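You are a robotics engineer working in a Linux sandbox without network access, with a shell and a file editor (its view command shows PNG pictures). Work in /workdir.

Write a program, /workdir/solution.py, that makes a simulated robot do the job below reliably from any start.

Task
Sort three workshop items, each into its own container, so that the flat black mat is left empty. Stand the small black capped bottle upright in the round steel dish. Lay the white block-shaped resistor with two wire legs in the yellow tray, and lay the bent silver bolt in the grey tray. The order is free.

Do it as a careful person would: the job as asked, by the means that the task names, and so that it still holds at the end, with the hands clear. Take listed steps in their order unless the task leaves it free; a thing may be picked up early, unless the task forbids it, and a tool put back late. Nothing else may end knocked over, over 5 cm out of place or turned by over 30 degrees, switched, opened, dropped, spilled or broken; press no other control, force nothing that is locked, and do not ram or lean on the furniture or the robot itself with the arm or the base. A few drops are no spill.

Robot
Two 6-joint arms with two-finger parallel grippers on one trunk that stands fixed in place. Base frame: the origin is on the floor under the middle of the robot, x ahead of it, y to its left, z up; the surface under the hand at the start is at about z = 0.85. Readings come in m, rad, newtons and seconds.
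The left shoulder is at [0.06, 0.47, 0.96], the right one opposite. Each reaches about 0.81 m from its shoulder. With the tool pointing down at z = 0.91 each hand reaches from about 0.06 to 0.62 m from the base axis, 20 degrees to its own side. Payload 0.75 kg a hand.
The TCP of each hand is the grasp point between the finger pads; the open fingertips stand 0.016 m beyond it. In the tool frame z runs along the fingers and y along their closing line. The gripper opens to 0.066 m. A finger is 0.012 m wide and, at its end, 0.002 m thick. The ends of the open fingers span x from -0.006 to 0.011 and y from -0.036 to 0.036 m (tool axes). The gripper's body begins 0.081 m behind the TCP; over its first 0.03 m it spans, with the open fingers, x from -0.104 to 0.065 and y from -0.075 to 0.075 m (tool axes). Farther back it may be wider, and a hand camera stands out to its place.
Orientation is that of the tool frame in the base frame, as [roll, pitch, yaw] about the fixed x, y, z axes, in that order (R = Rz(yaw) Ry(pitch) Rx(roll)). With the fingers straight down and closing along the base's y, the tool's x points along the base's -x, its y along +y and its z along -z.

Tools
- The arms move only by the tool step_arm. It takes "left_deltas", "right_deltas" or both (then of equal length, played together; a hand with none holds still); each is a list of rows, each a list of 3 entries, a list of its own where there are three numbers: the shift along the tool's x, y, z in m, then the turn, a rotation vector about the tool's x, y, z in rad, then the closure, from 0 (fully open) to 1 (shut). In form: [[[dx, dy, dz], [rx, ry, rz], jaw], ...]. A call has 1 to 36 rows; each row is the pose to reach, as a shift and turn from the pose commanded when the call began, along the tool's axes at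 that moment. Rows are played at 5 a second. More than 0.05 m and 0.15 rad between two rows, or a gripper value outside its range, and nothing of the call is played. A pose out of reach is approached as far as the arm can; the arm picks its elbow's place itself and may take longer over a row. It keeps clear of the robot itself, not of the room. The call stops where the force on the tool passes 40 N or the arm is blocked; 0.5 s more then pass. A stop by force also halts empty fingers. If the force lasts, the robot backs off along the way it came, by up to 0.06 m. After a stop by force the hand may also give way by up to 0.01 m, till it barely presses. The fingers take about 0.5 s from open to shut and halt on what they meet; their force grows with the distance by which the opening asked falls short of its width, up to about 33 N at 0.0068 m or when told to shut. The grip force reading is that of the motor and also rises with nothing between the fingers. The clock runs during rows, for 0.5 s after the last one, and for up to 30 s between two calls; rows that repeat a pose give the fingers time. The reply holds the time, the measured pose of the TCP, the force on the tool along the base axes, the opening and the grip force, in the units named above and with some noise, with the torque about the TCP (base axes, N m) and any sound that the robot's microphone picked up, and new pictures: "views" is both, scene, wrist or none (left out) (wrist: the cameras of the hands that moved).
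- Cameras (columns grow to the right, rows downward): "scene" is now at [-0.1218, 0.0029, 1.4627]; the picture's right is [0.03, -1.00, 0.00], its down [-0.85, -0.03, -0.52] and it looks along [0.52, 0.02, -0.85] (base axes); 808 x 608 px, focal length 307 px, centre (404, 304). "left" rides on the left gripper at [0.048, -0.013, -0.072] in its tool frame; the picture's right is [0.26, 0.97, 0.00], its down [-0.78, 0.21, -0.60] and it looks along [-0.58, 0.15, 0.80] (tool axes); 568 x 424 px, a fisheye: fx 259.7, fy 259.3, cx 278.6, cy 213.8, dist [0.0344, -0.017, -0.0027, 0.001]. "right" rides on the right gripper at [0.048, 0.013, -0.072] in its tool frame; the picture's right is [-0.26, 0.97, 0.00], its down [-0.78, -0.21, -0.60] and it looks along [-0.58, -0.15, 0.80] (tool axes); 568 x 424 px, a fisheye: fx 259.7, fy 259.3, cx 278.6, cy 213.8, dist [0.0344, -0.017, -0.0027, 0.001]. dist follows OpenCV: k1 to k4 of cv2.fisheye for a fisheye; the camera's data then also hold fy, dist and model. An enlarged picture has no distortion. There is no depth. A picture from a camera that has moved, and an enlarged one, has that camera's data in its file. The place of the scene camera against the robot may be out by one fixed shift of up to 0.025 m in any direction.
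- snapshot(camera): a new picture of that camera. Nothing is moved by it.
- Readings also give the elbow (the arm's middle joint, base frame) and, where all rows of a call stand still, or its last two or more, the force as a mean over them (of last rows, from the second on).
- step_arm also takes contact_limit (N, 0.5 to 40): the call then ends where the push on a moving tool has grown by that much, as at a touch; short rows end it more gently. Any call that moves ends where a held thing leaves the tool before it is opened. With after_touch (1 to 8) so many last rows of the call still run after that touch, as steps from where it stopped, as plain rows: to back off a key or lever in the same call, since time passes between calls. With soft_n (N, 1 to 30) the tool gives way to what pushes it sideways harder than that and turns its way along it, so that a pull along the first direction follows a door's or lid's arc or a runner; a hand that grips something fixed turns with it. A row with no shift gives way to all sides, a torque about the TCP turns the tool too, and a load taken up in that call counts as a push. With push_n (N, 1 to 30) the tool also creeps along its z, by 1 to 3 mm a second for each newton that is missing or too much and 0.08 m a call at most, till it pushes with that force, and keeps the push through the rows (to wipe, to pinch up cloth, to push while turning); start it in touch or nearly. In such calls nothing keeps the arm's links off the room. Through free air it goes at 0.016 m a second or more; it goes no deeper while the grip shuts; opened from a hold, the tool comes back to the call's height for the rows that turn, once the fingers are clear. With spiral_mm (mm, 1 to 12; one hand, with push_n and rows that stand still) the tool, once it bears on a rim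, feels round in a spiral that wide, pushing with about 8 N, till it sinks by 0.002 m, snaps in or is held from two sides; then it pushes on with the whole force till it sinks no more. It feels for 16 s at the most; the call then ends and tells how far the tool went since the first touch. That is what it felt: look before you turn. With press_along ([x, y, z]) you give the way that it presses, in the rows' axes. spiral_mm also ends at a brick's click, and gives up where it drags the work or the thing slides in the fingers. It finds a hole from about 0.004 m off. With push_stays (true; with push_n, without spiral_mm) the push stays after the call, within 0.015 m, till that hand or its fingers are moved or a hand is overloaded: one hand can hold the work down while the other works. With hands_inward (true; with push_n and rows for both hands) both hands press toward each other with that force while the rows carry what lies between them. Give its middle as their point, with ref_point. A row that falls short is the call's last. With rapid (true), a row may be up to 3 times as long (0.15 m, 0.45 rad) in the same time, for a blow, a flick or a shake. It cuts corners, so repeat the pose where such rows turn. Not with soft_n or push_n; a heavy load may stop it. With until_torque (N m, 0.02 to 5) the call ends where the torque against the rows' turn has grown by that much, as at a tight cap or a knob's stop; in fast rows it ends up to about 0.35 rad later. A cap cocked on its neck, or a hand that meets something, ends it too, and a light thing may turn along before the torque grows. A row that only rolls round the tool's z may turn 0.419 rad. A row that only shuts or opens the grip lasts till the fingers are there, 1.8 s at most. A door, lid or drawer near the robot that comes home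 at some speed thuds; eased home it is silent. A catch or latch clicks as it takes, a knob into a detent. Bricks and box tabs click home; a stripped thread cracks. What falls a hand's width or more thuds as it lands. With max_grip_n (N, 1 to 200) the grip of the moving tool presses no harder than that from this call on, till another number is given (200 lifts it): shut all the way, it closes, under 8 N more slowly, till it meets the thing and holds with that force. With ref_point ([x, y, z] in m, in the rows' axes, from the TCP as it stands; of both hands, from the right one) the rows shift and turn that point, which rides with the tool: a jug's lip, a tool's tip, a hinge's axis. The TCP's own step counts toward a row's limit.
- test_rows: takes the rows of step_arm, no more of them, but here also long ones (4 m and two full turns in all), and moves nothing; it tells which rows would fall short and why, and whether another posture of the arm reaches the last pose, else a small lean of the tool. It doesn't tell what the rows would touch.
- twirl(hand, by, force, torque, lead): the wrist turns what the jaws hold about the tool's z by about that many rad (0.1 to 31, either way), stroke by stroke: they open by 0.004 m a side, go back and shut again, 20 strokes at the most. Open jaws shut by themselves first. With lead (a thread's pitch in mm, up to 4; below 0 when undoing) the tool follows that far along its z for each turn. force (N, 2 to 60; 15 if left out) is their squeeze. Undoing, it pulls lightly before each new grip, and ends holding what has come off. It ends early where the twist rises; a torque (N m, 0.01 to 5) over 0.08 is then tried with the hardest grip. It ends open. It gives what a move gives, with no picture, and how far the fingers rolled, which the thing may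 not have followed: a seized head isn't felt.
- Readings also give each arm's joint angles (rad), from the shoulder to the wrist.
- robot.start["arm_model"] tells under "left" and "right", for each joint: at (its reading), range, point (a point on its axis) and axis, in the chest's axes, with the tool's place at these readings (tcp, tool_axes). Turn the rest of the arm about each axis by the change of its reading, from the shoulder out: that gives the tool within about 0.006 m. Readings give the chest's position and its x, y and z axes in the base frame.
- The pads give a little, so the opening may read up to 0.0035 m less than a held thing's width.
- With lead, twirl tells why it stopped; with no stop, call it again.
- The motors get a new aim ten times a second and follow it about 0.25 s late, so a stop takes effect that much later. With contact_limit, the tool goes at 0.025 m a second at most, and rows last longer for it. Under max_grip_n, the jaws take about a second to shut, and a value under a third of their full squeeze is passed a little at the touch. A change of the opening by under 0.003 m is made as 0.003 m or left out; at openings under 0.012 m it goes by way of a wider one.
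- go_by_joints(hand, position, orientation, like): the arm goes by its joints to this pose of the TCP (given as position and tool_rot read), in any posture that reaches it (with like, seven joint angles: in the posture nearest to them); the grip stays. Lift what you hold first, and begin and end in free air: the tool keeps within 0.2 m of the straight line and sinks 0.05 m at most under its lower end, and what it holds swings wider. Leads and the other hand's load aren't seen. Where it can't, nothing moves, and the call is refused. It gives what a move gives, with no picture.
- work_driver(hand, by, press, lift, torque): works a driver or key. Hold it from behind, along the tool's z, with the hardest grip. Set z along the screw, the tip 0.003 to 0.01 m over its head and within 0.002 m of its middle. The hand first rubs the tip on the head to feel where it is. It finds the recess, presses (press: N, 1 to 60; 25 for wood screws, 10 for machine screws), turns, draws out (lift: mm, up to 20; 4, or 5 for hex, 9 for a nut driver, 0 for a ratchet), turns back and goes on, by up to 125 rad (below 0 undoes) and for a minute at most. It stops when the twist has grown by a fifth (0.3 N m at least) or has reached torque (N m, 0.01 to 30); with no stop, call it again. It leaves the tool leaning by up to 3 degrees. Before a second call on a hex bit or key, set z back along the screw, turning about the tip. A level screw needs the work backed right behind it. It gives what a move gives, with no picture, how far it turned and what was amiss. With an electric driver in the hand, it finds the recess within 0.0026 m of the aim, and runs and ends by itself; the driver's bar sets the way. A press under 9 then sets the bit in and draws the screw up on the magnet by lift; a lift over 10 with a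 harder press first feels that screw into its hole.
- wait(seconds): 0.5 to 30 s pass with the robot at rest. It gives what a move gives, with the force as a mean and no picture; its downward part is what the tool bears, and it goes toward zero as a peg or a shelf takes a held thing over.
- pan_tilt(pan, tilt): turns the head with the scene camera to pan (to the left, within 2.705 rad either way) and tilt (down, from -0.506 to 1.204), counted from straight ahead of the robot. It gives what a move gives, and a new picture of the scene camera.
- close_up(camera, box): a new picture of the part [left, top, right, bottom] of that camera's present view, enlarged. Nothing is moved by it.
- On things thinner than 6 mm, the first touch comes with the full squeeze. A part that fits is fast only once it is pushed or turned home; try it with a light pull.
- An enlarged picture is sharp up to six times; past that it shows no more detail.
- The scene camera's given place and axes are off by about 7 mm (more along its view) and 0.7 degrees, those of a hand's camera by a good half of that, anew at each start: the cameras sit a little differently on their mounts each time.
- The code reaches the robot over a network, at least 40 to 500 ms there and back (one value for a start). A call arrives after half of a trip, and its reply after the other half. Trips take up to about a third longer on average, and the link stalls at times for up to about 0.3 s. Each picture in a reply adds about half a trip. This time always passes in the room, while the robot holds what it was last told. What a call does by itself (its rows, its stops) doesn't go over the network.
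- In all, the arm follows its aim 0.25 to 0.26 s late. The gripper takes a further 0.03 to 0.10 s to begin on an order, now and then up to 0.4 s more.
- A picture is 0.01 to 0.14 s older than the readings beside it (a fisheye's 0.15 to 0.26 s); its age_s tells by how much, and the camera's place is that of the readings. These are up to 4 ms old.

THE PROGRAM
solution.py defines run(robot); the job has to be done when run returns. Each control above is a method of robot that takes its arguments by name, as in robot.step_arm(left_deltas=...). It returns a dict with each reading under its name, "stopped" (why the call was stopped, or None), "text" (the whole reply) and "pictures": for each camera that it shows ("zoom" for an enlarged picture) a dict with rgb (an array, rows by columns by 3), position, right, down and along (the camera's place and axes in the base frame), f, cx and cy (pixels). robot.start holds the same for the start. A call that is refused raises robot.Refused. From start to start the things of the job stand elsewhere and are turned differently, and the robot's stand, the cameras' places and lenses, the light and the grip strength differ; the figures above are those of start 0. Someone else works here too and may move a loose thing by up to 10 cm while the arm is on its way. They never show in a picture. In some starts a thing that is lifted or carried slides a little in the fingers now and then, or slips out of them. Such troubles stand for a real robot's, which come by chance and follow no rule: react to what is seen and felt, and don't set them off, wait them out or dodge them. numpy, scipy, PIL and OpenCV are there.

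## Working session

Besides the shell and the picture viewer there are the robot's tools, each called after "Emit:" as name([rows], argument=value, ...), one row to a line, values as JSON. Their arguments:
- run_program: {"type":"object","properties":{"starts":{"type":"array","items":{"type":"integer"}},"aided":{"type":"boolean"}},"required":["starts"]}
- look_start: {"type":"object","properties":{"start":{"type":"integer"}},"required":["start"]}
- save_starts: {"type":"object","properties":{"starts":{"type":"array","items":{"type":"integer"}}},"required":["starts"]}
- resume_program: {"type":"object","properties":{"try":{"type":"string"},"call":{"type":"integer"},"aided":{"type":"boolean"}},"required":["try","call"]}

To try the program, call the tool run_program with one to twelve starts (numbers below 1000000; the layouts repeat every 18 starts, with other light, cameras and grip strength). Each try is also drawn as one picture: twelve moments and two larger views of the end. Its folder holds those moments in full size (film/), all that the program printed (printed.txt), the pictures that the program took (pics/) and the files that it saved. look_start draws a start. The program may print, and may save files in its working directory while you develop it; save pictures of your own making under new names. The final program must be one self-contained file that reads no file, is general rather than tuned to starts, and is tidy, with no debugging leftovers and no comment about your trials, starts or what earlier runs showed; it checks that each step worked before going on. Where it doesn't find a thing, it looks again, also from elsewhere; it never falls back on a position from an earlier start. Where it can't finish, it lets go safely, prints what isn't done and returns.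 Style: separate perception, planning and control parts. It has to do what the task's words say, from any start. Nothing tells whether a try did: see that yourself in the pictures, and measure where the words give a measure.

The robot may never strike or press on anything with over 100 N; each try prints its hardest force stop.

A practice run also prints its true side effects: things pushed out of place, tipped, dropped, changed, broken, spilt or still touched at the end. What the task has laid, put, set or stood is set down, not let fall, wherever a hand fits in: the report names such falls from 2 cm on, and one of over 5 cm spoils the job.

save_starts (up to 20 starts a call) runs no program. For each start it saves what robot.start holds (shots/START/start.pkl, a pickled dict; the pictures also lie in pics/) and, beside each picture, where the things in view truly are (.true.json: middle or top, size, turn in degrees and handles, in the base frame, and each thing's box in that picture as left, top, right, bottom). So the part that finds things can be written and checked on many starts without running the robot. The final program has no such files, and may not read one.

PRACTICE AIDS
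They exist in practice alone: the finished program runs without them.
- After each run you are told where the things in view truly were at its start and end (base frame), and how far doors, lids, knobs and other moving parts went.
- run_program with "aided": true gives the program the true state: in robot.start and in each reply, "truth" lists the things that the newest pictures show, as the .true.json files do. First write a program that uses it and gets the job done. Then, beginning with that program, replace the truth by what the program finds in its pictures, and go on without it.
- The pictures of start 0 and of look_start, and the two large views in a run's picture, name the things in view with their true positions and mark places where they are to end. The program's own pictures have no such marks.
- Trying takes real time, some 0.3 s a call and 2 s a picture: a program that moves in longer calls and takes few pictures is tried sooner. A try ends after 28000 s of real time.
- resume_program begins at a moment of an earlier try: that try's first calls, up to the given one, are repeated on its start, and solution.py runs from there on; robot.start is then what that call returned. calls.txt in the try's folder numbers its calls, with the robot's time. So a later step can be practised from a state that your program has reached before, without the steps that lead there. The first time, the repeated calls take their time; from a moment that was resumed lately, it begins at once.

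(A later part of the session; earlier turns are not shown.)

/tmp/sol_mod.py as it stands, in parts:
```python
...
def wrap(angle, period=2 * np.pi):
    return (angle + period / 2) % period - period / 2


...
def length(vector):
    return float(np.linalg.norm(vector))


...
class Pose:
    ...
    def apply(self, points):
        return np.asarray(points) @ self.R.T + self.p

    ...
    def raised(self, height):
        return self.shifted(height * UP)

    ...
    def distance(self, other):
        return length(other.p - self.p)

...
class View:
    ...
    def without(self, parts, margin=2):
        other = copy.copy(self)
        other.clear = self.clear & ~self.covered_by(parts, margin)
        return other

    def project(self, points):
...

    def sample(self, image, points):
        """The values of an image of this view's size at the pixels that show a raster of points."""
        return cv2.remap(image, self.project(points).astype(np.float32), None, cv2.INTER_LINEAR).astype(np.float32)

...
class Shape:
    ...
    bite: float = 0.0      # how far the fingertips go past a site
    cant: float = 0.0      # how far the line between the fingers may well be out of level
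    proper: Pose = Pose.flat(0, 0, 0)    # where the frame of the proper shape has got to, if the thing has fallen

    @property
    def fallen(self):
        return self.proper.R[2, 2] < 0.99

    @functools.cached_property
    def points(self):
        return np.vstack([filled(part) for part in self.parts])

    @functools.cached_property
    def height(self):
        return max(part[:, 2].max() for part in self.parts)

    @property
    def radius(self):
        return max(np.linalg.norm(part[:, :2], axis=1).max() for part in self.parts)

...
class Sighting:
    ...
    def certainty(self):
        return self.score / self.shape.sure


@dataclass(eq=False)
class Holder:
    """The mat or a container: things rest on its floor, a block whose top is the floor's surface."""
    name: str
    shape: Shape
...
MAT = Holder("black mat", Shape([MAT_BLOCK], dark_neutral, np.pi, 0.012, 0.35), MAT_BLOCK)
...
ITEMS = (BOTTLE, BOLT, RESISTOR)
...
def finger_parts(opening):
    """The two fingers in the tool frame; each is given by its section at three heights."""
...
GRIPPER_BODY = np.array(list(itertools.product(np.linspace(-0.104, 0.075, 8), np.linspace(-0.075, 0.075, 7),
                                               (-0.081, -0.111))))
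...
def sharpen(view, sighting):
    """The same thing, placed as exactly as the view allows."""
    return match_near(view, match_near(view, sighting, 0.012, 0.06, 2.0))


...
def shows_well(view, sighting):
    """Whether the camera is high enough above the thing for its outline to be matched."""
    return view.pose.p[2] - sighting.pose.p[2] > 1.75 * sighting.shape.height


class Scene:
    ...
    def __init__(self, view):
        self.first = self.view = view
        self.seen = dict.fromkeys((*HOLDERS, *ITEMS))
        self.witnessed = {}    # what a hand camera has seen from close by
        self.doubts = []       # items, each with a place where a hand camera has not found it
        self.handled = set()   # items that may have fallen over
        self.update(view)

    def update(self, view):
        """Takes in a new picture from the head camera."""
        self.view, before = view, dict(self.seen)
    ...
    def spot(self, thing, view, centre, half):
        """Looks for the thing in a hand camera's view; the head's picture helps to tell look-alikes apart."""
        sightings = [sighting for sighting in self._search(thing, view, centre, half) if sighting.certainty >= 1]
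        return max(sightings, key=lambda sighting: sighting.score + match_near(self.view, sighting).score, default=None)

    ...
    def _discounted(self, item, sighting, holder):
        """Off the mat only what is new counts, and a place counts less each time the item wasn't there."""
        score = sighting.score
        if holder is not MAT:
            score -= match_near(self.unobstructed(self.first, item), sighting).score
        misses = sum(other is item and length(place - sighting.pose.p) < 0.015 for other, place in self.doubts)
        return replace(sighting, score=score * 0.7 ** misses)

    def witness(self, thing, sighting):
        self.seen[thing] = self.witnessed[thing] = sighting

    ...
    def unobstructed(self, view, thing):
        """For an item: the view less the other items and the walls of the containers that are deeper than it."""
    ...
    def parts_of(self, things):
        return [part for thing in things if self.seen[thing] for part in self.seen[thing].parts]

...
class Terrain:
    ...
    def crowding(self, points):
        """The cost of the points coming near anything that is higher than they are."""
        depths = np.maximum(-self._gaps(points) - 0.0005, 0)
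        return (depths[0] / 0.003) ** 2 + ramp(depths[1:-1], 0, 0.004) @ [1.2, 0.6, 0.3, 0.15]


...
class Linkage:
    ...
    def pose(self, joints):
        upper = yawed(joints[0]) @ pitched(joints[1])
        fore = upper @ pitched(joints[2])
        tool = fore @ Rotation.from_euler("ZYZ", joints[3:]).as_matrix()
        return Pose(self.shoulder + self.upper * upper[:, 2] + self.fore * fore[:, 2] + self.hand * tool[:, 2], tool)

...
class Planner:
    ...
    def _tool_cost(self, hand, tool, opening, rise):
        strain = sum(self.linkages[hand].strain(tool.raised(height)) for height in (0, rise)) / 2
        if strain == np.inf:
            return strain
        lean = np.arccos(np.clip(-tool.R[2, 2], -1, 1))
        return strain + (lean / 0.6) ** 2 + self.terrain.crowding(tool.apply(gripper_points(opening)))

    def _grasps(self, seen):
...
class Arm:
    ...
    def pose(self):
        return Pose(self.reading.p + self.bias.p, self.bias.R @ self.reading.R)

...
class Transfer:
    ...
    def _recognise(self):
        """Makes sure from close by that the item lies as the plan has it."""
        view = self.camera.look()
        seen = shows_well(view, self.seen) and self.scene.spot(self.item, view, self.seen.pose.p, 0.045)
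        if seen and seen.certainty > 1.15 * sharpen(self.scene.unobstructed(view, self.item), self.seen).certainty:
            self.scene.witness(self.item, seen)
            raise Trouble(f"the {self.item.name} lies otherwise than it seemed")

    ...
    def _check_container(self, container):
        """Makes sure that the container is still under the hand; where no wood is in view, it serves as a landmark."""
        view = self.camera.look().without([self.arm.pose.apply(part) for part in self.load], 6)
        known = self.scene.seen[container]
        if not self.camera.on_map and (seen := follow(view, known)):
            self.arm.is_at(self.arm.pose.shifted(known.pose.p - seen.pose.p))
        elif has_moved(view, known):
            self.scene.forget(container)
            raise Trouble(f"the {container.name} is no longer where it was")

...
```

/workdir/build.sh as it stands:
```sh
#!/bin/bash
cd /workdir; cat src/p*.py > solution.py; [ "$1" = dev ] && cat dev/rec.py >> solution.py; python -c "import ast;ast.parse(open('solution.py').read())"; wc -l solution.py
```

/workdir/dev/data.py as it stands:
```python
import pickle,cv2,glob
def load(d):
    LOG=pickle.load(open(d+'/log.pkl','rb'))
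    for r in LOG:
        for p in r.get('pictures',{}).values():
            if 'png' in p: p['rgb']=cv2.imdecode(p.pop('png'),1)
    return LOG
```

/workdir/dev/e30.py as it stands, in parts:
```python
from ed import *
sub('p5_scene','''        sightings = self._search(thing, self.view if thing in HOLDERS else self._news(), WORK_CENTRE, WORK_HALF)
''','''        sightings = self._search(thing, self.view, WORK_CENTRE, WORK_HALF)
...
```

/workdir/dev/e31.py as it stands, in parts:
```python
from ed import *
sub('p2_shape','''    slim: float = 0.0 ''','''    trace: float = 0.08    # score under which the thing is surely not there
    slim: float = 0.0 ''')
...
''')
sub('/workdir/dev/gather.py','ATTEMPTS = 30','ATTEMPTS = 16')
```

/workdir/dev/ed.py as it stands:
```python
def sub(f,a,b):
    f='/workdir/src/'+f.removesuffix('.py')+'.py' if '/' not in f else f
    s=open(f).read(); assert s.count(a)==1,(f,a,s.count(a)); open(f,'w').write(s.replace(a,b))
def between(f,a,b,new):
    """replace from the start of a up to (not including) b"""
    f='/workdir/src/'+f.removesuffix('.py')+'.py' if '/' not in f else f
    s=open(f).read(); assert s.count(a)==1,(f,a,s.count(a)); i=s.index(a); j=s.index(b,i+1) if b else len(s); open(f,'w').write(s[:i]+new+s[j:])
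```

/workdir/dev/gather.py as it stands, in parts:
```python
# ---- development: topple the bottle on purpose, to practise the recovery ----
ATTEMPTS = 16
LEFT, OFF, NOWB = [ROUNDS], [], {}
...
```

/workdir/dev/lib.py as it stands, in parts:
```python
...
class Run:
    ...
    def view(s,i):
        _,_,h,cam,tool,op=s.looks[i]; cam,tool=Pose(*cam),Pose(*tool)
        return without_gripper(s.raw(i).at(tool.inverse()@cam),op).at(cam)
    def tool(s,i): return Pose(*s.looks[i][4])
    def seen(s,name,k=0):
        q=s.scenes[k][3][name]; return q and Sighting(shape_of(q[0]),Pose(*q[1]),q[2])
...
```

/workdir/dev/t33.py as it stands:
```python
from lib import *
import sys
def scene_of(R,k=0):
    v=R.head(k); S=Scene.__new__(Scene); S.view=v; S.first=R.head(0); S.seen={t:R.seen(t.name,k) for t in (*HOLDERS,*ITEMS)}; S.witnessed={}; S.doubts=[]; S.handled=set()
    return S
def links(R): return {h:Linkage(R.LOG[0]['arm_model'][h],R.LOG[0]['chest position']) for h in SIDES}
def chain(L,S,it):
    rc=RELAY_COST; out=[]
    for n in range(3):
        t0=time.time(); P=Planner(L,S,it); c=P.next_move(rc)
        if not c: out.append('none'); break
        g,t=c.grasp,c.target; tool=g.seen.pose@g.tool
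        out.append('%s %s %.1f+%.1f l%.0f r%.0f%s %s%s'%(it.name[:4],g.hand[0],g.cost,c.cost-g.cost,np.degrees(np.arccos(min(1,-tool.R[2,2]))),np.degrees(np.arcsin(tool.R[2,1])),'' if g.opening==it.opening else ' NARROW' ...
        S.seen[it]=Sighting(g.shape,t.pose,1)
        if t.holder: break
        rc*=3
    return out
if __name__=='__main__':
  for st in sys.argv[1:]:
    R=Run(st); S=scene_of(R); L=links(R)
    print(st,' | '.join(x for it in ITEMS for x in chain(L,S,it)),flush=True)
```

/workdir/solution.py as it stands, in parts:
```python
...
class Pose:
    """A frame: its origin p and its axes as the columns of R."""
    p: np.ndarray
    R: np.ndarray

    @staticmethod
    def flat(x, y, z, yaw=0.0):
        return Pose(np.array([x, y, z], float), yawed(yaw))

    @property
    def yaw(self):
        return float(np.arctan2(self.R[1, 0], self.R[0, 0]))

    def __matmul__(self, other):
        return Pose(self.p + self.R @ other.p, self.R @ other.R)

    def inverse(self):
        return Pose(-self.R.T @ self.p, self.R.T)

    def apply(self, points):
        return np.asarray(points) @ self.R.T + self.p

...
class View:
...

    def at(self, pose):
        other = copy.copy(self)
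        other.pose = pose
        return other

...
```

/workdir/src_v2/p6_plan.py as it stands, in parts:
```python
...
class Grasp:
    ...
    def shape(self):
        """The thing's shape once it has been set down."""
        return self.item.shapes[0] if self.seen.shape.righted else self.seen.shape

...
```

View /tmp/a.png

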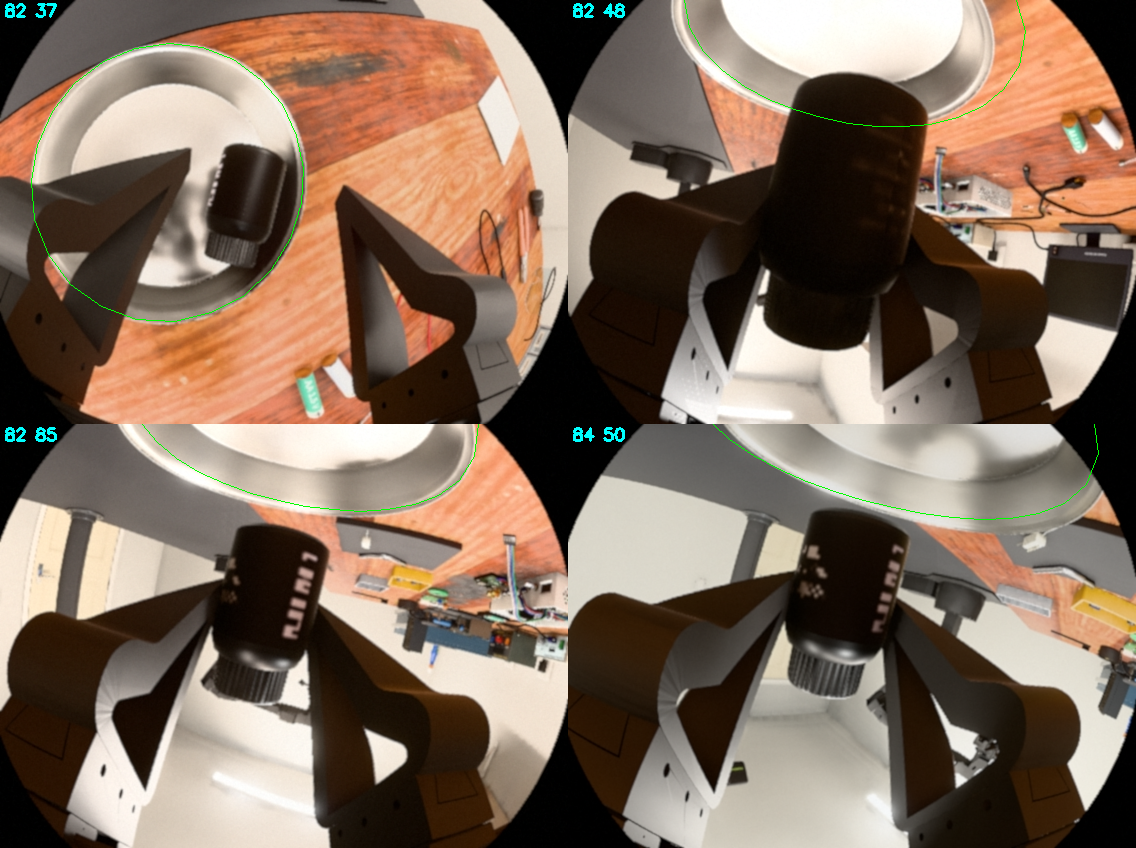

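```bash
cd /workdir/dev; cat > e32.py <<'E'
from ed import *
sub('p2_shape','''@functools.cache
def gripper_points(opening):
    return np.vstack([*finger_parts(opening), GRIPPER_BODY])
''','''@functools.cache
def gripper_points(*openings):
    return np.vstack([*(part for opening in openings for part in finger_parts(opening)), GRIPPER_BODY])
''')
sub('p6_plan','''        return strain + (lean / 0.6) ** 2 + self.terrain.crowding(tool.apply(gripper_points(opening)))
''','''        swept = gripper_points(*np.linspace(self.item.width, opening, 4))
        return strain + (lean / 0.6) ** 2 + self.terrain.crowding(tool.apply(swept))
''')
sub('p2_shape','''        return self.score / self.shape.sure

''','''        return self.score / self.shape.sure

    def agrees_with(self, other):
        twist = wrap(self.pose.yaw - other.pose.yaw, self.shape.period or np.pi)
        return self.shape is other.shape and self.pose.distance(other.pose) < 0.008 and abs(twist) < 0.2

''')
between('p8_task','''        seen = shows_well(view, self.seen) and self.scene.spot''','''            self.scene.witness(self.item, seen)
            raise''','''        seen = shows_well(view, self.seen) and self.scene.spot(self.item, view, self.seen.pose.p, 0.045)
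        planned = seen and sharpen(self.scene.unobstructed(view, self.item), self.seen)
        if seen and not seen.agrees_with(planned) and seen.certainty > 1.15 * planned.certainty:
''')
sub('p5_scene','''        self.update(view)

''','''        self.update(view)
        self.first = view.without(self.parts_of(ITEMS), 4)

''')
sub('p5_scene','''        """Off the mat only what is new counts, and a place counts less each time the item wasn't there."""
        score = sighting.score
        if holder is not MAT:
''','''        """Unless it is as at the start, only what is new counts; a place counts less each time it was empty."""
        score = sighting.score
        if holder is not MAT or sighting.shape.fallen:
''')
sub('p1_cam','''    def sample(self, image''','''    def takes_in(self, point):
        pixel = self.project(point)
        return bool(np.all(pixel > 0) and np.all(pixel < self.clear.shape[::-1]))

    def sample(self, image''')
sub('p8_task','''        known = self.scene.seen[container]
        if not self''','''        known = self.scene.seen[container]
        if not view.takes_in(known.pose.raised(container.shape.height).p):
            return
        if not self''')
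E
python e32.py; python t33.py $(seq 58 75) > /tmp/plans_after.txt; diff <(sed 's/ *[0-9]*s\b//g' /tmp/plans_before.txt | tr -s ' ') <(sed 's/ *[0-9]*s\b//g' /tmp/plans_after.txt| tr -s ' ') -b; python - <<'E'
from lib import *
# which container checks would be skipped?
for d in sorted(glob.glob('/workdir/runs/01[24]*')):
    R=Run(d); out=[]
    for l in open(d+'/dev.txt'):
        if 'MOVED' in l or 'stays' in l:
            i=int(l[1:].split()[0]); name=' '.join(l.split()[3:5]); k=max(k for k,s in enumerate(R.scenes) if s[1]<i); s=R.seen(name,k); v=R.view(i)
            if not v.takes_in(s.pose.raised(s.shape.height).p) or 'MOVED' in l: out.append((l.strip(),v.project(s.pose.raised(s.shape.height).p).round()))
    if out: print(d[-11:],out)
E
```

```text
1c1
< 58 bott l 1.0+0.8 l30 r0 | bolt r 0.2+0.0 l6 r0 | resi r 0.2+0.8 l6 r0 
---
> 58 bott l 1.0+0.8 l30 r0 | bolt r 0.2+0.0 l6 r0 | resi r 0.3+0.8 l6 r0 
5c5
< 62 bott l 0.0+0.0 l0 r0 | bolt l 0.0+0.3 l6 r0 | resi l 0.0+2.5 l0 r0 RELAY [0.23 0. ] y90 | resi r 0.0+0.4 l6 r0 
---
> 62 bott l 0.0+0.0 l0 r0 | bolt l 0.0+0.3 l6 r0 | resi l 0.0+2.5 l0 r0 RELAY [0.23 0. ] y90 | resi r 0.0+0.5 l6 r0 
10c10
< 67 bott l 0.3+0.3 l18 r0 | bolt r 0.8+0.0 l6 r0 | resi r 0.3+0.9 l18 r0 
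---
> 67 bott l 0.3+0.3 l18 r0 | bolt r 0.8+0.0 l6 r0 | resi r 0.3+1.0 l18 r0 
12,14c12,14
< 69 bott l 1.1+0.8 l30 r0 | bolt r 0.8+0.0 l6 r0 | resi r 0.1+0.9 l12 r0 
< 70 bott l 0.5+0.5 l24 r0 | bolt r 0.0+0.0 l0 r0 | resi r 0.0+0.4 l6 r0 
< 71 bott l 0.5+0.5 l24 r0 | bolt r 0.0+0.0 l0 r0 | resi r 0.0+0.4 l0 r0 
---
> 69 bott l 1.1+0.8 l30 r0 | bolt r 0.8+0.0 l6 r0 | resi r 0.1+1.0 l12 r0 
> 70 bott l 0.5+0.5 l24 r0 | bolt r 0.0+0.0 l0 r0 | resi r 0.0+0.5 l6 r0 
> 71 bott l 0.5+0.5 l24 r0 | bolt r 0.0+0.0 l0 r0 | resi r 0.0+0.3 l6 r0 
17c17
< 74 bott l 0.8+0.8 l30 r0 | bolt r 0.0+0.0 l0 r0 | resi r 0.0+0.6 l0 r0 
---
> 74 bott l 0.8+0.8 l30 r0 | bolt r 0.0+0.0 l0 r0 | resi r 0.0+0.7 l0 r0 
014_start82 [('[48 119s]   MOVED steel dish 0.25', array([276.,  53.])), ('[85 215s]   MOVED steel dish 0.32', array([295.,  15.]))]
014_start84 [('[50 142s]   MOVED steel dish 0.05', array([318.,  20.]))]
```

```bash
cd /workdir/dev; python - <<'E'
from lib import *
out=[]
for d in sorted(glob.glob('/workdir/runs/01[124]*')):
    R=Run(d)
    for l in open(d+'/dev.txt'):
        if 'MOVED' in l or 'stays' in l:
            i=int(l[1:].split()[0]); name=' '.join(l.split()[3:5]); k=max(k for k,s in enumerate(R.scenes) if s[1]<i); s=R.seen(name,k); v=R.view(i)
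            r=s.pose.raised(s.shape.height).p-v.pose.p
            out.append((round(float(np.degrees(np.arccos(r@v.pose.R[:,2]/length(r))))),round(float(v.pose.R[2,2]),2),round(1e3*-r[2]),l.split()[2][0]+name[0],l.split()[-1],d[-2:]))
out.sort(); print(out[-22:]); print(sorted(out,key=lambda o:o[1])[-14:])
E
```

```text
[(23, -0.67, 140, 'ss', '0.83', '63'), (23, -0.66, 129, 'ss', '0.81', '73'), (23, -0.66, 131, 'ss', '0.91', '81'), (24, -0.77, 158, 'ss', '0.83', '59'), (25, -0.66, 146, 'ss', '0.87', '67'), (25, -0.59, 137, 'ss', '0.91', '65'), (25, -0.59, 143, 'ss', '0.86', '64'), (25, -0.52, 114, 'ss', '0.90', '70'), (26, -0.41, 106, 'ss', '0.82', '74'), (27, -0.42, 106, 'ss', '0.90', '76'), (28, -0.49, 119, 'ss', '0.88', '71'), (28, -0.11, 65, 'ss', '0.69', '85'), (29, -0.58, 136, 'ss', '0.87', '66'), (29, -0.51, 129, 'ss', '0.92', '68'), (29, -0.1, 66, 'ss', '0.67', '85'), (30, -0.41, 128, 'ss', '0.77', '69'), (33, -0.33, 115, 'ss', '0.83', '60'), (35, -0.23, 101, 'ss', '0.71', '58'), (35, -0.09, 78, 'Ms', '0.25', '82'), (39, 0.01, 78, 'ss', '0.51', '82'), (43, 0.19, 58, 'Ms', '0.05', '84'), (44, 0.1, 76, 'Ms', '0.32', '82')]
[(20, -0.49, 83, 'sg', '0.89', '75'), (28, -0.49, 119, 'ss', '0.88', '71'), (27, -0.42, 106, 'ss', '0.90', '76'), (26, -0.41, 106, 'ss', '0.82', '74'), (30, -0.41, 128, 'ss', '0.77', '69'), (17, -0.33, 58, 'sy', '0.85', '77'), (33, -0.33, 115, 'ss', '0.83', '60'), (35, -0.23, 101, 'ss', '0.71', '58'), (28, -0.11, 65, 'ss', '0.69', '85'), (29, -0.1, 66, 'ss', '0.67', '85'), (35, -0.09, 78, 'Ms', '0.25', '82'), (39, 0.01, 78, 'ss', '0.51', '82'), (44, 0.1, 76, 'Ms', '0.32', '82'), (43, 0.19, 58, 'Ms', '0.05', '84')]
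```

```bash
cd /workdir/dev; cat > e33.py <<'E'
from ed import *
between('p1_cam','''    def takes_in(self''','''    def sample(self, image''','')
sub('p1_cam','''    def at(self, pose):''','''    @property
    def looks_down(self):
        return self.pose.R[2, 2] < -0.15

    def at(self, pose):''')
sub('p8_task','''        if not view.takes_in(known.pose.raised(container.shape.height).p):
''','''        if not view.looks_down:
''')
sub('/workdir/dev/gather.py','ATTEMPTS = 16','ATTEMPTS = 11')
E
python e33.py; cd ..; ./build.sh dev; (echo "ROUNDS, USE_TRUTH, KINDS = 2, False, ['dish','dish','mat','way','way']"; cat dev/gather.py) >> solution.py
```

```text
1743 solution.py
```

Emit:
run_program(starts=[82,89,90,91,92,93,94,95], aided=true)

```text
start 82: the program ran to its end; ended at 301 s after 114 calls; force stops 0; side effects: none; picture: runs/015_start82/film.png
truly, at the start (base frame, m): flux bottle middle [0.4, -0.02, 0.887], turned -90.0 degrees; dish top [0.298, 0.195, 0.864], turned 147.0 degrees; power resistor middle [0.325, -0.025, 0.863], turned -90.0 degrees; parts tray top [0.413, -0.21, 0.852], turned 92.0 degrees; bent bolt middle [0.35, -0.085, 0.863], turned -90.0 degrees; scrap tray top [0.35, -0.348, 0.852], turned -96.0 degrees; flux bottle cap middle [0.4, -0.02, 0.911], turned -90.0 degrees; steel parts dish middle [0.298, 0.195, 0.871], turned 147.0 degrees; new carbon filter middle [0.36, -0.05, 0.854], turned -90.0 degrees; capacitor middle [0.399, -0.241, 0.857], turned 97.0 degrees; scrap tray middle [0.35, -0.348, 0.86], turned -96.0 degrees; control knob middle [0.397, -0.183, 0.86], turned 92.0 degrees; parts tray middle [0.413, -0.21, 0.86], turned 92.0 degrees; ribbon cable middle [0.469, 0.05, 0.866],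 turned to -0.0 degrees (shut 0.0, open 40.0); capacitor middle [0.427, -0.238, 0.857], turned 84.0 degrees; ribbon cable middle [0.51, 0.012, 0.911], turned to -0.0 degrees (shut 0.0, open 40.0)
truly, at the end (base frame, m): flux bottle middle [0.297, 0.197, 0.892], turned -115.0 degrees; dish top [0.298, 0.195, 0.864], turned 147.0 degrees; power resistor middle [0.325, -0.025, 0.863], turned -90.0 degrees; parts tray top [0.413, -0.21, 0.852], turned 92.0 degrees; bent bolt middle [0.348, -0.088, 0.863], turned -93.0 degrees; scrap tray top [0.35, -0.348, 0.852], turned -96.0 degrees; case lid middle [0.365, 0.68, 0.853], turned -78.0 degrees; scrap tray middle [0.35, -0.348, 0.86], turned -96.0 degrees; board brush middle [0.366, -0.69, 0.858], turned -10.0 degrees; brass wool middle [0.488, -0.585, 0.871], slid to -0.0 (shut 0.0, open 0.012); brass wool pot middle [0.488, -0.585, 0.865], turned -90.0 degrees; probe lead middle [0.537, 0.495, 0.863]; solder dispenser middle [0.556, -0.455, 0.858], turned 10.0 degrees; flux bottle cap middle [0.297, 0.196, 0.916], turned -115.0 degrees; spliced wire middle [0.47, -0.721, 0.852], turned -82.0 degrees; lamp board middle [0.515, -0.38, 0.859], turned -86.0 degrees
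truly, parts that move: ribbon cable turns from 0 (shut) to 40 (open) degrees: -0 at the start, -0 to -0 on the way, -0 at the end; ribbon cable turns from 0 (shut) to 40 (open) degrees: -0 at the start, -0 to -0 on the way, -0 at the end; brass wool slides from 0 (shut) to 12 (open) mm: -0 at the start, -0 to -0 on the way, -0 at the end; ribbon cable turns from 0 (shut) to 40 (open) degrees: -0 at the start, -0 to -0 on the way, -0 at the end; output board turns from 0 (shut) to 40 (open) degrees: 0 at the start, 0 to 0 on the way, 0 at the end; mode dial turns from 0 (shut) to 270 (open) degrees: 0 at the start, 0 to 0 on the way, 0 at the end; wire loom turns from 0 (shut) to 40 (open) degrees: -0 at the start, -0 to -0 on the way, -0 at the end; wire loom turns from 0 (shut) to 40 (open) degrees: 0 at the start, 0 to 0 on the way, 0 at the end
Looking again: the bottle is not in the fingers.
Looking again: the bottle is not in the fingers.
Looking again: the bottle is not in the fingers.
Done: all three items are in their containers.

start 89: the program ran to its end; ended at 307 s after 137 calls; force stops 0; side effects: none; picture: runs/015_start89/film.png
truly, at the start (base frame, m): flux bottle middle [0.4, -0.02, 0.887], turned -90.0 degrees; dish top [0.299, 0.215, 0.864], turned -34.0 degrees; power resistor middle [0.325, -0.025, 0.863], turned -90.0 degrees; parts tray top [0.396, -0.311, 0.852], turned -168.0 degrees; bent bolt middle [0.35, -0.085, 0.863], turned -90.0 degrees; scrap tray top [0.235, -0.331, 0.852], turned 167.0 degrees; flux bottle cap middle [0.4, -0.02, 0.911], turned -90.0 degrees; new carbon filter middle [0.36, -0.05, 0.854], turned -90.0 degrees; ribbon cable middle [0.469, 0.05, 0.866], turned to -0.0 degrees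 (shut 0.0, open 40.0); ribbon cable middle [0.51, 0.012, 0.911], turned to -0.0 degrees (shut 0.0, open 40.0); steel parts dish middle [0.299, 0.215, 0.871], turned -34.0 degrees; brass standoff middle [0.369, -0.301, 0.854], turned -148.0 degrees; scrap tray middle [0.235, -0.331, 0.86], turned 167.0 degrees; capacitor middle [0.421, -0.293, 0.857], turned -176.0 degrees; control knob middle [0.372, -0.332, 0.86], turned -168.0 degrees; parts tray middle [0.396, -0.311, 0.86], turned -168.0 degrees
truly, at the end (base frame, m): flux bottle middle [0.302, 0.214, 0.892], turned 89.0 degrees; dish top [0.299, 0.215, 0.864], turned -34.0 degrees; power resistor middle [0.325, -0.025, 0.863], turned -90.0 degrees; parts tray top [0.396, -0.311, 0.852], turned -168.0 degrees; bent bolt middle [0.35, -0.085, 0.863], turned -90.0 degrees; scrap tray top [0.235, -0.331, 0.852], turned 167.0 degrees; scrap tray middle [0.235, -0.331, 0.86], turned 167.0 degrees; case lid middle [0.365, 0.68, 0.853], turned -78.0 degrees; control knob middle [0.372, -0.332, 0.86], turned -168.0 degrees; board brush middle [0.366, -0.69, 0.858], turned -10.0 degrees; brass wool middle [0.488, -0.585, 0.871], slid to -0.0 (shut 0.0, open 0.012); brass wool pot middle [0.488, -0.585, 0.865], turned -90.0 degrees; brass standoff middle [0.369, -0.301, 0.854], turned -148.0 degrees; parts tray middle [0.396, -0.311, 0.86], turned -168.0 degrees; capacitor middle [0.429, -0.32, 0.857], turned -163.0 degrees; capacitor middle [0.421, -0.293, 0.857], turned -176.0 degrees
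truly, parts that move: ribbon cable turns from 0 (shut) to 40 (open) degrees: -0 at the start, -0 to -0 on the way, -0 at the end; ribbon cable turns from 0 (shut) to 40 (open) degrees: -0 at the start, -0 to -0 on the way, -0 at the end; brass wool slides from 0 (shut) to 12 (open) mm: -0 at the start, -0 to -0 on the way, -0 at the end; ribbon cable turns from 0 (shut) to 40 (open) degrees: -0 at the start, -0 to -0 on the way, -0 at the end; output board turns from 0 (shut) to 40 (open) degrees: 0 at the start, 0 to 0 on the way, 0 at the end; mode dial turns from 0 (shut) to 270 (open) degrees: 0 at the start, 0 to 0 on the way, 0 at the end; ribbon cable turns from 0 (shut) to 40 (open) degrees: 0 at the start, 0 to 0 on the way, 0 at the end; wire loom turns from 0 (shut) to 40 (open) degrees: 0 at the start, 0 to 0 on the way, 0 at the end
Looking again: the bottle is not in the fingers.
Looking again: the bottle is not in the fingers.
Done: all three items are in their containers.

start 90: the program ran to its end; ended at 525 s after 205 calls; force stops 0; side effects: none; picture: runs/015_start90/film.png
truly, at the start (base frame, m): flux bottle middle [0.4, 0.18, 0.887], turned -90.0 degrees; dish top [0.361, 0.398, 0.864], turned -83.0 degrees; power resistor middle [0.325, 0.175, 0.863], turned -90.0 degrees; parts tray top [0.414, -0.067, 0.852], turned -87.0 degrees; bent bolt middle [0.388, 0.115, 0.863], turned 81.0 degrees; scrap tray top [0.273, -0.112, 0.852], turned -31.0 degrees; scrap tray middle [0.273, -0.112, 0.86], turned -31.0 degrees; capacitor middle [0.4, -0.04, 0.857], turned -95.0 degrees; brass standoff middle [0.399, -0.092, 0.854], turned -67.0 degrees; parts tray middle [0.414, -0.067, 0.86], turned -87.0 degrees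; flux bottle cap middle [0.4, 0.18, 0.911], turned -90.0 degrees; capacitor middle [0.428, -0.036, 0.857], turned -82.0 degrees; control knob middle [0.43, -0.094, 0.86], turned -87.0 degrees; new carbon filter middle [0.36, 0.15, 0.854], turned -90.0 degrees; desoldering braid middle [0.511, -0.078, 0.854], turned 25.0 degrees; ribbon cable middle [0.51, 0.212, 0.911], turned to -0.0 degrees (shut 0.0, open 40.0)
truly, at the end (base frame, m): flux bottle middle [0.35, 0.421, 0.892], turned -30.0 degrees; dish top [0.358, 0.418, 0.864], turned -78.0 degrees; power resistor middle [0.325, 0.175, 0.863], turned -90.0 degrees; parts tray top [0.414, -0.067, 0.852], turned -87.0 degrees; bent bolt middle [0.388, 0.115, 0.863], turned 81.0 degrees; scrap tray top [0.273, -0.112, 0.852], turned -31.0 degrees; flux bottle cap middle [0.35, 0.421, 0.916], turned -30.0 degrees; board brush middle [0.366, -0.49, 0.858], turned -10.0 degrees; steel parts dish middle [0.358, 0.418, 0.871], turned -78.0 degrees; spliced wire middle [0.47, -0.521, 0.852], turned -82.0 degrees; used carbon filter middle [0.566, -0.61, 0.954], turned -90.0 degrees; battery middle [0.492, 0.442, 0.857], turned 7.0 degrees; brass wool middle [0.488, -0.385, 0.871], slid to -0.0 (shut 0.0, open 0.012); battery middle [0.488, 0.412, 0.857], turned -10.0 degrees; brass wool pot middle [0.488, -0.385, 0.865], turned -90.0 degrees; probe lead middle [0.537, 0.545, 0.863]
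truly, parts that move: ribbon cable turns from 0 (shut) to 40 (open) degrees: -0 at the start, -0 to 0.1 on the way, 0.1 at the end; brass wool slides from 0 (shut) to 12 (open) mm: -0 at the start, -0 to -0 on the way, -0 at the end; fume fan switch turns from -12 (shut) to 12 (open) degrees: -12 at the start, -12 to -12 on the way, -12 at the end; ribbon cable turns from 0 (shut) to 40 (open) degrees: -0 at the start, -0 to 0.1 on the way, 0.1 at the end; ribbon cable turns from 0 (shut) to 40 (open) degrees: -0 at the start, -0 to -0 on the way, 0 at the end; wire loom turns from 0 (shut) to 40 (open) degrees: -0 at the start, -0 to -0 on the way, -0 at the end; wire loom turns from 0 (shut) to 40 (open) degrees: 0 at the start, 0 to 0 on the way, 0 at the end; wire loom turns from 0 (shut) to 40 (open) degrees: 0 at the start, 0 to 0 on the way, 0 at the end
Looking again: the bottle is not in the fingers.
Looking again: the steel dish is no longer where it was.
Looking again: the steel dish is no longer where it was.
Looking again: the bottle is not in the fingers.
Done: all three items are in their containers.

start 91: the program ran to its end; ended at 511 s after 214 calls; force stops 0; side effects: none; picture: runs/015_start91/film.png
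truly, at the start (base frame, m): flux bottle middle [0.4, 0.03, 0.887], turned -90.0 degrees; dish top [0.338, 0.227, 0.864], turned -79.0 degrees; power resistor middle [0.309, -0.025, 0.863], turned 78.0 degrees; parts tray top [0.397, -0.223, 0.852], turned -103.0 degrees; bent bolt middle [0.384, -0.03, 0.863], turned 109.0 degrees; scrap tray top [0.294, -0.272, 0.852], turned 92.0 degrees; flux bottle cap middle [0.4, 0.03, 0.911], turned -90.0 degrees; capacitor middle [0.391, -0.193, 0.857], turned -111.0 degrees; brass standoff middle [0.376, -0.243, 0.854], turned -83.0 degrees; scrap tray middle [0.294, -0.272, 0.86], turned 92.0 degrees; parts tray middle [0.397, -0.223, 0.86], turned -103.0 degrees; new carbon filter middle [0.36, 0.0, 0.854], turned -90.0 degrees; capacitor middle [0.419, -0.197, 0.857], turned -98.0 degrees; control knob middle [0.405, -0.254, 0.86], turned -103.0 degrees; steel parts dish middle [0.338, 0.227, 0.871], turned -79.0 degrees; ribbon cable middle [0.51, 0.062, 0.911], turned to -0.0 degrees (shut 0.0, open 40.0)
truly, at the end (base frame, m): flux bottle middle [0.323, 0.23, 0.892], turned 177.0 degrees; dish top [0.325, 0.229, 0.864], turned -97.0 degrees; power resistor middle [0.309, -0.025, 0.863], turned 78.0 degrees; parts tray top [0.397, -0.223, 0.852], turned -103.0 degrees; bent bolt middle [0.384, -0.03, 0.863], turned 109.0 degrees; scrap tray top [0.294, -0.272, 0.852], turned 92.0 degrees; board brush middle [0.366, -0.64, 0.858], turned -10.0 degrees; brass wool middle [0.488, -0.535, 0.871], slid to -0.0 (shut 0.0, open 0.012); brass wool pot middle [0.488, -0.535, 0.865], turned -90.0 degrees; flux bottle cap middle [0.323, 0.23, 0.916], turned 177.0 degrees; case lid middle [0.365, 0.73, 0.853], turned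 -78.0 degrees; scrap tray middle [0.294, -0.272, 0.86], turned 92.0 degrees; spliced wire middle [0.47, -0.671, 0.852], turned -82.0 degrees; steel parts dish middle [0.325, 0.229, 0.871], turned -97.0 degrees; probe lead middle [0.537, 0.545, 0.863]; probe lead middle [0.537, 0.395, 0.863]
truly, parts that move: ribbon cable turns from 0 (shut) to 40 (open) degrees: -0 at the start, -0 to -0 on the way, -0 at the end; brass wool slides from 0 (shut) to 12 (open) mm: -0 at the start, -0 to -0 on the way, -0 at the end; output board turns from 0 (shut) to 40 (open) degrees: 0 at the start, 0 to 0 on the way, 0 at the end; wire loom turns from 0 (shut) to 40 (open) degrees: 0 at the start, 0 to 0 on the way, 0 at the end; wire loom turns from 0 (shut) to 40 (open) degrees: -0 at the start, -0 to -0 on the way, -0 at the end; wire loom turns from 0 (shut) to 40 (open) degrees: 0 at the start, 0 to 0 on the way, 0 at the end; wire loom turns from 0 (shut) to 40 (open) degrees: 0 at the start, 0 to 0 on the way, 0 at the end; mode dial turns from 0 (shut) to 270 (open) degrees: 0 at the start, 0 to 0 on the way, 0 at the end
Looking again: the bottle is not in the fingers.
Looking again: the bottle lies otherwise than it seemed.
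Looking again: the bottle is not in the fingers.
Done: all three items are in their containers.

start 92: the program ran to its end; ended at 345 s after 139 calls; force stops 0; side effects: none; picture: runs/015_start92/film.png
truly, at the start (base frame, m): flux bottle middle [0.45, -0.02, 0.887], turned -90.0 degrees; dish top [0.36, 0.136, 0.864], turned 40.0 degrees; power resistor middle [0.387, -0.034, 0.863], turned 164.0 degrees; parts tray top [0.348, -0.193, 0.852], turned -104.0 degrees; bent bolt middle [0.4, -0.085, 0.863], turned -90.0 degrees; scrap tray top [0.35, -0.324, 0.852], turned -60.0 degrees; control knob middle [0.356, -0.224, 0.86], turned -104.0 degrees; parts tray middle [0.348, -0.193, 0.86], turned -104.0 degrees; brass standoff middle [0.327, -0.213, 0.854], turned -84.0 degrees; capacitor middle [0.37, -0.167, 0.857], turned -99.0 degrees; capacitor middle [0.342, -0.163, 0.857], turned -112.0 degrees; steel parts dish middle [0.36, 0.136, 0.871], turned 40.0 degrees; flux bottle cap middle [0.45, -0.02, 0.911], turned -90.0 degrees; scrap tray middle [0.35, -0.324, 0.86], turned -60.0 degrees; new carbon filter middle [0.41, -0.05, 0.854], turned -90.0 degrees; desoldering braid middle [0.561, -0.278, 0.854], turned 25.0 degrees
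truly, at the end (base frame, m): flux bottle middle [0.36, 0.136, 0.892], turned -180.0 degrees; dish top [0.36, 0.136, 0.864], turned 40.0 degrees; power resistor middle [0.387, -0.034, 0.863], turned 164.0 degrees; parts tray top [0.348, -0.193, 0.852], turned -104.0 degrees; bent bolt middle [0.4, -0.085, 0.863], turned -90.0 degrees; scrap tray top [0.35, -0.324, 0.852], turned -60.0 degrees; scrap tray middle [0.35, -0.324, 0.86], turned -60.0 degrees; case lid middle [0.415, 0.68, 0.853], turned -78.0 degrees; board brush middle [0.416, -0.69, 0.858], turned -10.0 degrees; brass wool middle [0.538, -0.585, 0.871], slid to -0.0 (shut 0.0, open 0.012); brass wool pot middle [0.538, -0.585, 0.865], turned -90.0 degrees; control knob middle [0.356, -0.224, 0.86], turned -104.0 degrees; brass standoff middle [0.327, -0.213, 0.854], turned -84.0 degrees; spliced wire middle [0.52, -0.721, 0.852], turned -82.0 degrees; probe lead middle [0.587, 0.495, 0.863]; solder dispenser middle [0.606, -0.455, 0.858], turned 10.0 degrees
truly, parts that move: brass wool slides from 0 (shut) to 12 (open) mm: -0 at the start, -0 to -0 on the way, -0 at the end; ribbon cable turns from 0 (shut) to 40 (open) degrees: -0 at the start, -0 to -0 on the way, -0 at the end; output board turns from 0 (shut) to 40 (open) degrees: 0 at the start, 0 to 0 on the way, 0 at the end; wire loom turns from 0 (shut) to 40 (open) degrees: 0 at the start, 0 to 0 on the way, 0 at the end; wire loom turns from 0 (shut) to 40 (open) degrees: -0 at the start, -0 to -0 on the way, -0 at the end; wire loom turns from 0 (shut) to 40 (open) degrees: 0 at the start, 0 to 0 on the way, 0 at the end; wire loom turns from 0 (shut) to 40 (open) degrees: 0 at the start, 0 to 0 on the way, -0 at the end; ribbon cable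 turns from 0 (shut) to 40 (open) degrees: -0 at the start, -0 to -0 on the way, -0 at the end
Looking again: the bottle is not in the fingers.
Looking again: the bottle is not in the fingers.
Done: all three items are in their containers.

start 93: the program ran to its end; ended at 523 s after 220 calls; force stops 0; side effects: none; picture: runs/015_start93/film.png
truly, at the start (base frame, m): flux bottle middle [0.45, 0.13, 0.887], turned -90.0 degrees; dish top [0.391, 0.34, 0.864], turned 92.0 degrees; power resistor middle [0.367, 0.135, 0.863], turned -81.0 degrees; parts tray top [0.459, -0.018, 0.852], turned 7.0 degrees; bent bolt middle [0.4, 0.065, 0.863], turned -90.0 degrees; scrap tray top [0.329, -0.09, 0.852], turned -25.0 degrees; steel parts dish middle [0.391, 0.34, 0.871], turned 92.0 degrees; scrap tray middle [0.329, -0.09, 0.86], turned -25.0 degrees; battery middle [0.538, 0.362, 0.857], turned -10.0 degrees; battery middle [0.542, 0.392, 0.857], turned 7.0 degrees; capacitor middle [0.427, -0.006, 0.857], turned 12.0 degrees; capacitor middle [0.433, -0.034, 0.857], turned -1.0 degrees; flux bottle cap middle [0.45, 0.13, 0.911], turned -90.0 degrees; ribbon cable middle [0.519, 0.2, 0.866], turned to -0.0 degrees (shut 0.0, open 40.0); parts tray middle [0.459, -0.018, 0.86], turned 7.0 degrees; new carbon filter middle [0.41, 0.1, 0.854], turned -90.0 degrees
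truly, at the end (base frame, m): flux bottle middle [0.387, 0.344, 0.892], turned -151.0 degrees; dish top [0.391, 0.34, 0.864], turned 92.0 degrees; power resistor middle [0.367, 0.135, 0.863], turned -81.0 degrees; parts tray top [0.459, -0.018, 0.852], turned 7.0 degrees; bent bolt middle [0.4, 0.065, 0.863], turned -90.0 degrees; scrap tray top [0.329, -0.09, 0.852], turned -25.0 degrees; flux bottle cap middle [0.387, 0.344, 0.916], turned -151.0 degrees; board brush middle [0.416, -0.54, 0.858], turned -10.0 degrees; steel parts dish middle [0.391, 0.34, 0.871], turned 92.0 degrees; spliced wire middle [0.52, -0.572, 0.852], turned -82.0 degrees; brass wool middle [0.538, -0.435, 0.871], slid to -0.0 (shut 0.0, open 0.012); brass wool pot middle [0.538, -0.435, 0.865], turned -90.0 degrees; battery middle [0.542, 0.392, 0.857], turned 7.0 degrees; battery middle [0.538, 0.362, 0.857], turned -10.0 degrees; probe lead middle [0.587, 0.495, 0.863]; used carbon filter middle [0.616, -0.66, 0.954], turned -90.0 degrees
truly, parts that move: ribbon cable turns from 0 (shut) to 40 (open) degrees: -0 at the start, -0 to -0 on the way, -0 at the end; brass wool slides from 0 (shut) to 12 (open) mm: -0 at the start, -0 to -0 on the way, -0 at the end; ribbon cable turns from 0 (shut) to 40 (open) degrees: -0 at the start, -0 to -0 on the way, -0 at the end; ribbon cable turns from 0 (shut) to 40 (open) degrees: -0 at the start, -0 to -0 on the way, -0 at the end; wire loom turns from 0 (shut) to 40 (open) degrees: 0 at the start, 0 to 0 on the way, 0 at the end; wire loom turns from 0 (shut) to 40 (open) degrees: -0 at the start, -0 to -0 on the way, -0 at the end; wire loom turns from 0 (shut) to 40 (open) degrees: 0 at the start, 0 to 0 on the way, 0 at the end; output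 board turns from 0 (shut) to 40 (open) degrees: 0 at the start, 0 to 0 on the way, 0 at the end
Looking again: the bottle is not in the fingers.
Looking again: the bottle is not in the fingers.
Done: all three items are in their containers.

start 94: the program ran to its end; ended at 308 s after 134 calls; force stops 0; side effects: none; picture: runs/015_start94/film.png
truly, at the start (base frame, m): flux bottle middle [0.5, -0.02, 0.887], turned -90.0 degrees; dish top [0.427, 0.204, 0.864], turned -87.0 degrees; power resistor middle [0.425, -0.025, 0.863], turned -90.0 degrees; parts tray top [0.502, -0.242, 0.852], turned 82.0 degrees; bent bolt middle [0.45, -0.085, 0.863], turned -90.0 degrees; scrap tray top [0.39, -0.306, 0.852], turned -62.0 degrees; scrap tray middle [0.39, -0.306, 0.86], turned -62.0 degrees; control knob middle [0.491, -0.212, 0.86], turned 82.0 degrees; capacitor middle [0.483, -0.27, 0.857], turned 87.0 degrees; parts tray middle [0.502, -0.242, 0.86], turned 82.0 degrees; capacitor middle [0.511, -0.272, 0.857], turned 74.0 degrees; brass standoff middle [0.521, -0.22, 0.854], turned 102.0 degrees; steel parts dish middle [0.427, 0.204, 0.871], turned -87.0 degrees; flux bottle cap middle [0.5, -0.02, 0.911], turned -90.0 degrees; new carbon filter middle [0.46, -0.05, 0.854], turned -90.0 degrees; desoldering braid middle [0.611, -0.278, 0.854], turned 25.0 degrees
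truly, at the end (base frame, m): flux bottle middle [0.418, 0.218, 0.892], turned 166.0 degrees; dish top [0.427, 0.204, 0.864], turned -87.0 degrees; power resistor middle [0.425, -0.025, 0.863], turned -90.0 degrees; parts tray top [0.502, -0.242, 0.852], turned 82.0 degrees; bent bolt middle [0.45, -0.085, 0.863], turned -90.0 degrees; scrap tray top [0.39, -0.306, 0.852], turned -62.0 degrees; scrap tray middle [0.39, -0.306, 0.86], turned -62.0 degrees; case lid middle [0.465, 0.68, 0.853], turned -78.0 degrees; board brush middle [0.466, -0.69, 0.858], turned -10.0 degrees; flux bottle cap middle [0.418, 0.218, 0.916], turned 166.0 degrees; brass wool middle [0.588, -0.585, 0.871], slid to -0.0 (shut 0.0, open 0.012); brass wool pot middle [0.588, -0.585, 0.865], turned -90.0 degrees; capacitor middle [0.483, -0.27, 0.857], turned 87.0 degrees; capacitor middle [0.511, -0.272, 0.857], turned 74.0 degrees; steel parts dish middle [0.427, 0.204, 0.871], turned -87.0 degrees; parts tray middle [0.502, -0.242, 0.86], turned 82.0 degrees
truly, parts that move: brass wool slides from 0 (shut) to 12 (open) mm: -0 at the start, -0 to -0 on the way, -0 at the end; ribbon cable turns from 0 (shut) to 40 (open) degrees: -0 at the start, -0 to -0 on the way, -0 at the end; output board turns from 0 (shut) to 40 (open) degrees: 0 at the start, 0 to 0 on the way, 0 at the end; ribbon cable turns from 0 (shut) to 40 (open) degrees: -0 at the start, -0 to -0 on the way, -0 at the end; ribbon cable turns from 0 (shut) to 40 (open) degrees: -0 at the start, -0 to -0 on the way, -0 at the end; wire loom turns from 0 (shut) to 40 (open) degrees: -0 at the start, -0 to -0 on the way, -0 at the end; wire loom turns from 0 (shut) to 40 (open) degrees: 0 at the start, 0 to 0 on the way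, 0 at the end; mode dial turns from 0 (shut) to 270 (open) degrees: 0 at the start, 0 to 0 on the way, 0 at the end
Looking again: the bottle is not in the fingers.
Looking again: the bottle is not in the fingers.
Done: all three items are in their containers.

start 95: the program ran to its end; ended at 342 s after 136 calls; force stops 0; side effects: none; picture: runs/015_start95/film.png
truly, at the start (base frame, m): flux bottle middle [0.4, 0.08, 0.887], turned -90.0 degrees; dish top [0.311, 0.338, 0.864], turned 88.0 degrees; power resistor middle [0.312, 0.078, 0.863], turned -33.0 degrees; parts tray top [0.434, -0.072, 0.852], turned 173.0 degrees; bent bolt middle [0.35, 0.015, 0.863], turned -90.0 degrees; scrap tray top [0.287, -0.092, 0.852], turned 102.0 degrees; scrap tray middle [0.287, -0.092, 0.86], turned 102.0 degrees; flux bottle cap middle [0.4, 0.08, 0.911], turned -90.0 degrees; control knob middle [0.404, -0.084, 0.86], turned 173.0 degrees; brass standoff middle [0.412, -0.054, 0.854], turned -167.0 degrees; new carbon filter middle [0.36, 0.05, 0.854], turned -90.0 degrees; parts tray middle [0.434, -0.072, 0.86], turned 173.0 degrees; capacitor middle [0.462, -0.091, 0.857], turned 178.0 degrees; capacitor middle [0.463, -0.063, 0.857], turned 165.0 degrees; ribbon cable middle [0.51, 0.112, 0.911], turned to -0.0 degrees (shut 0.0, open 40.0); ribbon cable middle [0.469, 0.15, 0.866], turned to -0.0 degrees (shut 0.0, open 40.0)
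truly, at the end (base frame, m): flux bottle middle [0.32, 0.337, 0.892], turned 122.0 degrees; dish top [0.311, 0.338, 0.864], turned 88.0 degrees; power resistor middle [0.312, 0.078, 0.863], turned -33.0 degrees; parts tray top [0.434, -0.072, 0.852], turned 173.0 degrees; bent bolt middle [0.35, 0.015, 0.863], turned -90.0 degrees; scrap tray top [0.287, -0.092, 0.852], turned 102.0 degrees; flux bottle cap middle [0.32, 0.337, 0.916], turned 122.0 degrees; board brush middle [0.366, -0.59, 0.858], turned -10.0 degrees; steel parts dish middle [0.311, 0.338, 0.871], turned 88.0 degrees; brass wool middle [0.488, -0.485, 0.871], slid to -0.0 (shut 0.0, open 0.012); brass wool pot middle [0.488, -0.485, 0.865], turned -90.0 degrees; spliced wire middle [0.47, -0.621, 0.852], turned -82.0 degrees; probe lead middle [0.537, 0.445, 0.863]; battery middle [0.492, 0.342, 0.857], turned 7.0 degrees; battery middle [0.488, 0.312, 0.857], turned -10.0 degrees; probe lead middle [0.537, 0.595, 0.863]
truly, parts that move: ribbon cable turns from 0 (shut) to 40 (open) degrees: -0 at the start, -0 to -0 on the way, -0 at the end; ribbon cable turns from 0 (shut) to 40 (open) degrees: -0 at the start, -0 to -0 on the way, -0 at the end; brass wool slides from 0 (shut) to 12 (open) mm: -0 at the start, -0 to -0 on the way, -0 at the end; ribbon cable turns from 0 (shut) to 40 (open) degrees: -0 at the start, -0 to 40 on the way, 40 at the end; output board turns from 0 (shut) to 40 (open) degrees: 0 at the start, 0 to 0 on the way, 0 at the end; wire loom turns from 0 (shut) to 40 (open) degrees: -0 at the start, -0 to -0 on the way, -0 at the end; wire loom turns from 0 (shut) to 40 (open) degrees: 0 at the start, 0 to 0 on the way, 0 at the end; wire loom turns from 0 (shut)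 to 40 (open) degrees: -0 at the start, -0 to -0 on the way, -0 at the end
Looking again: the bottle is not in the fingers.
Looking again: the bottle is not in the fingers.
Done: all three items are in their containers.
```

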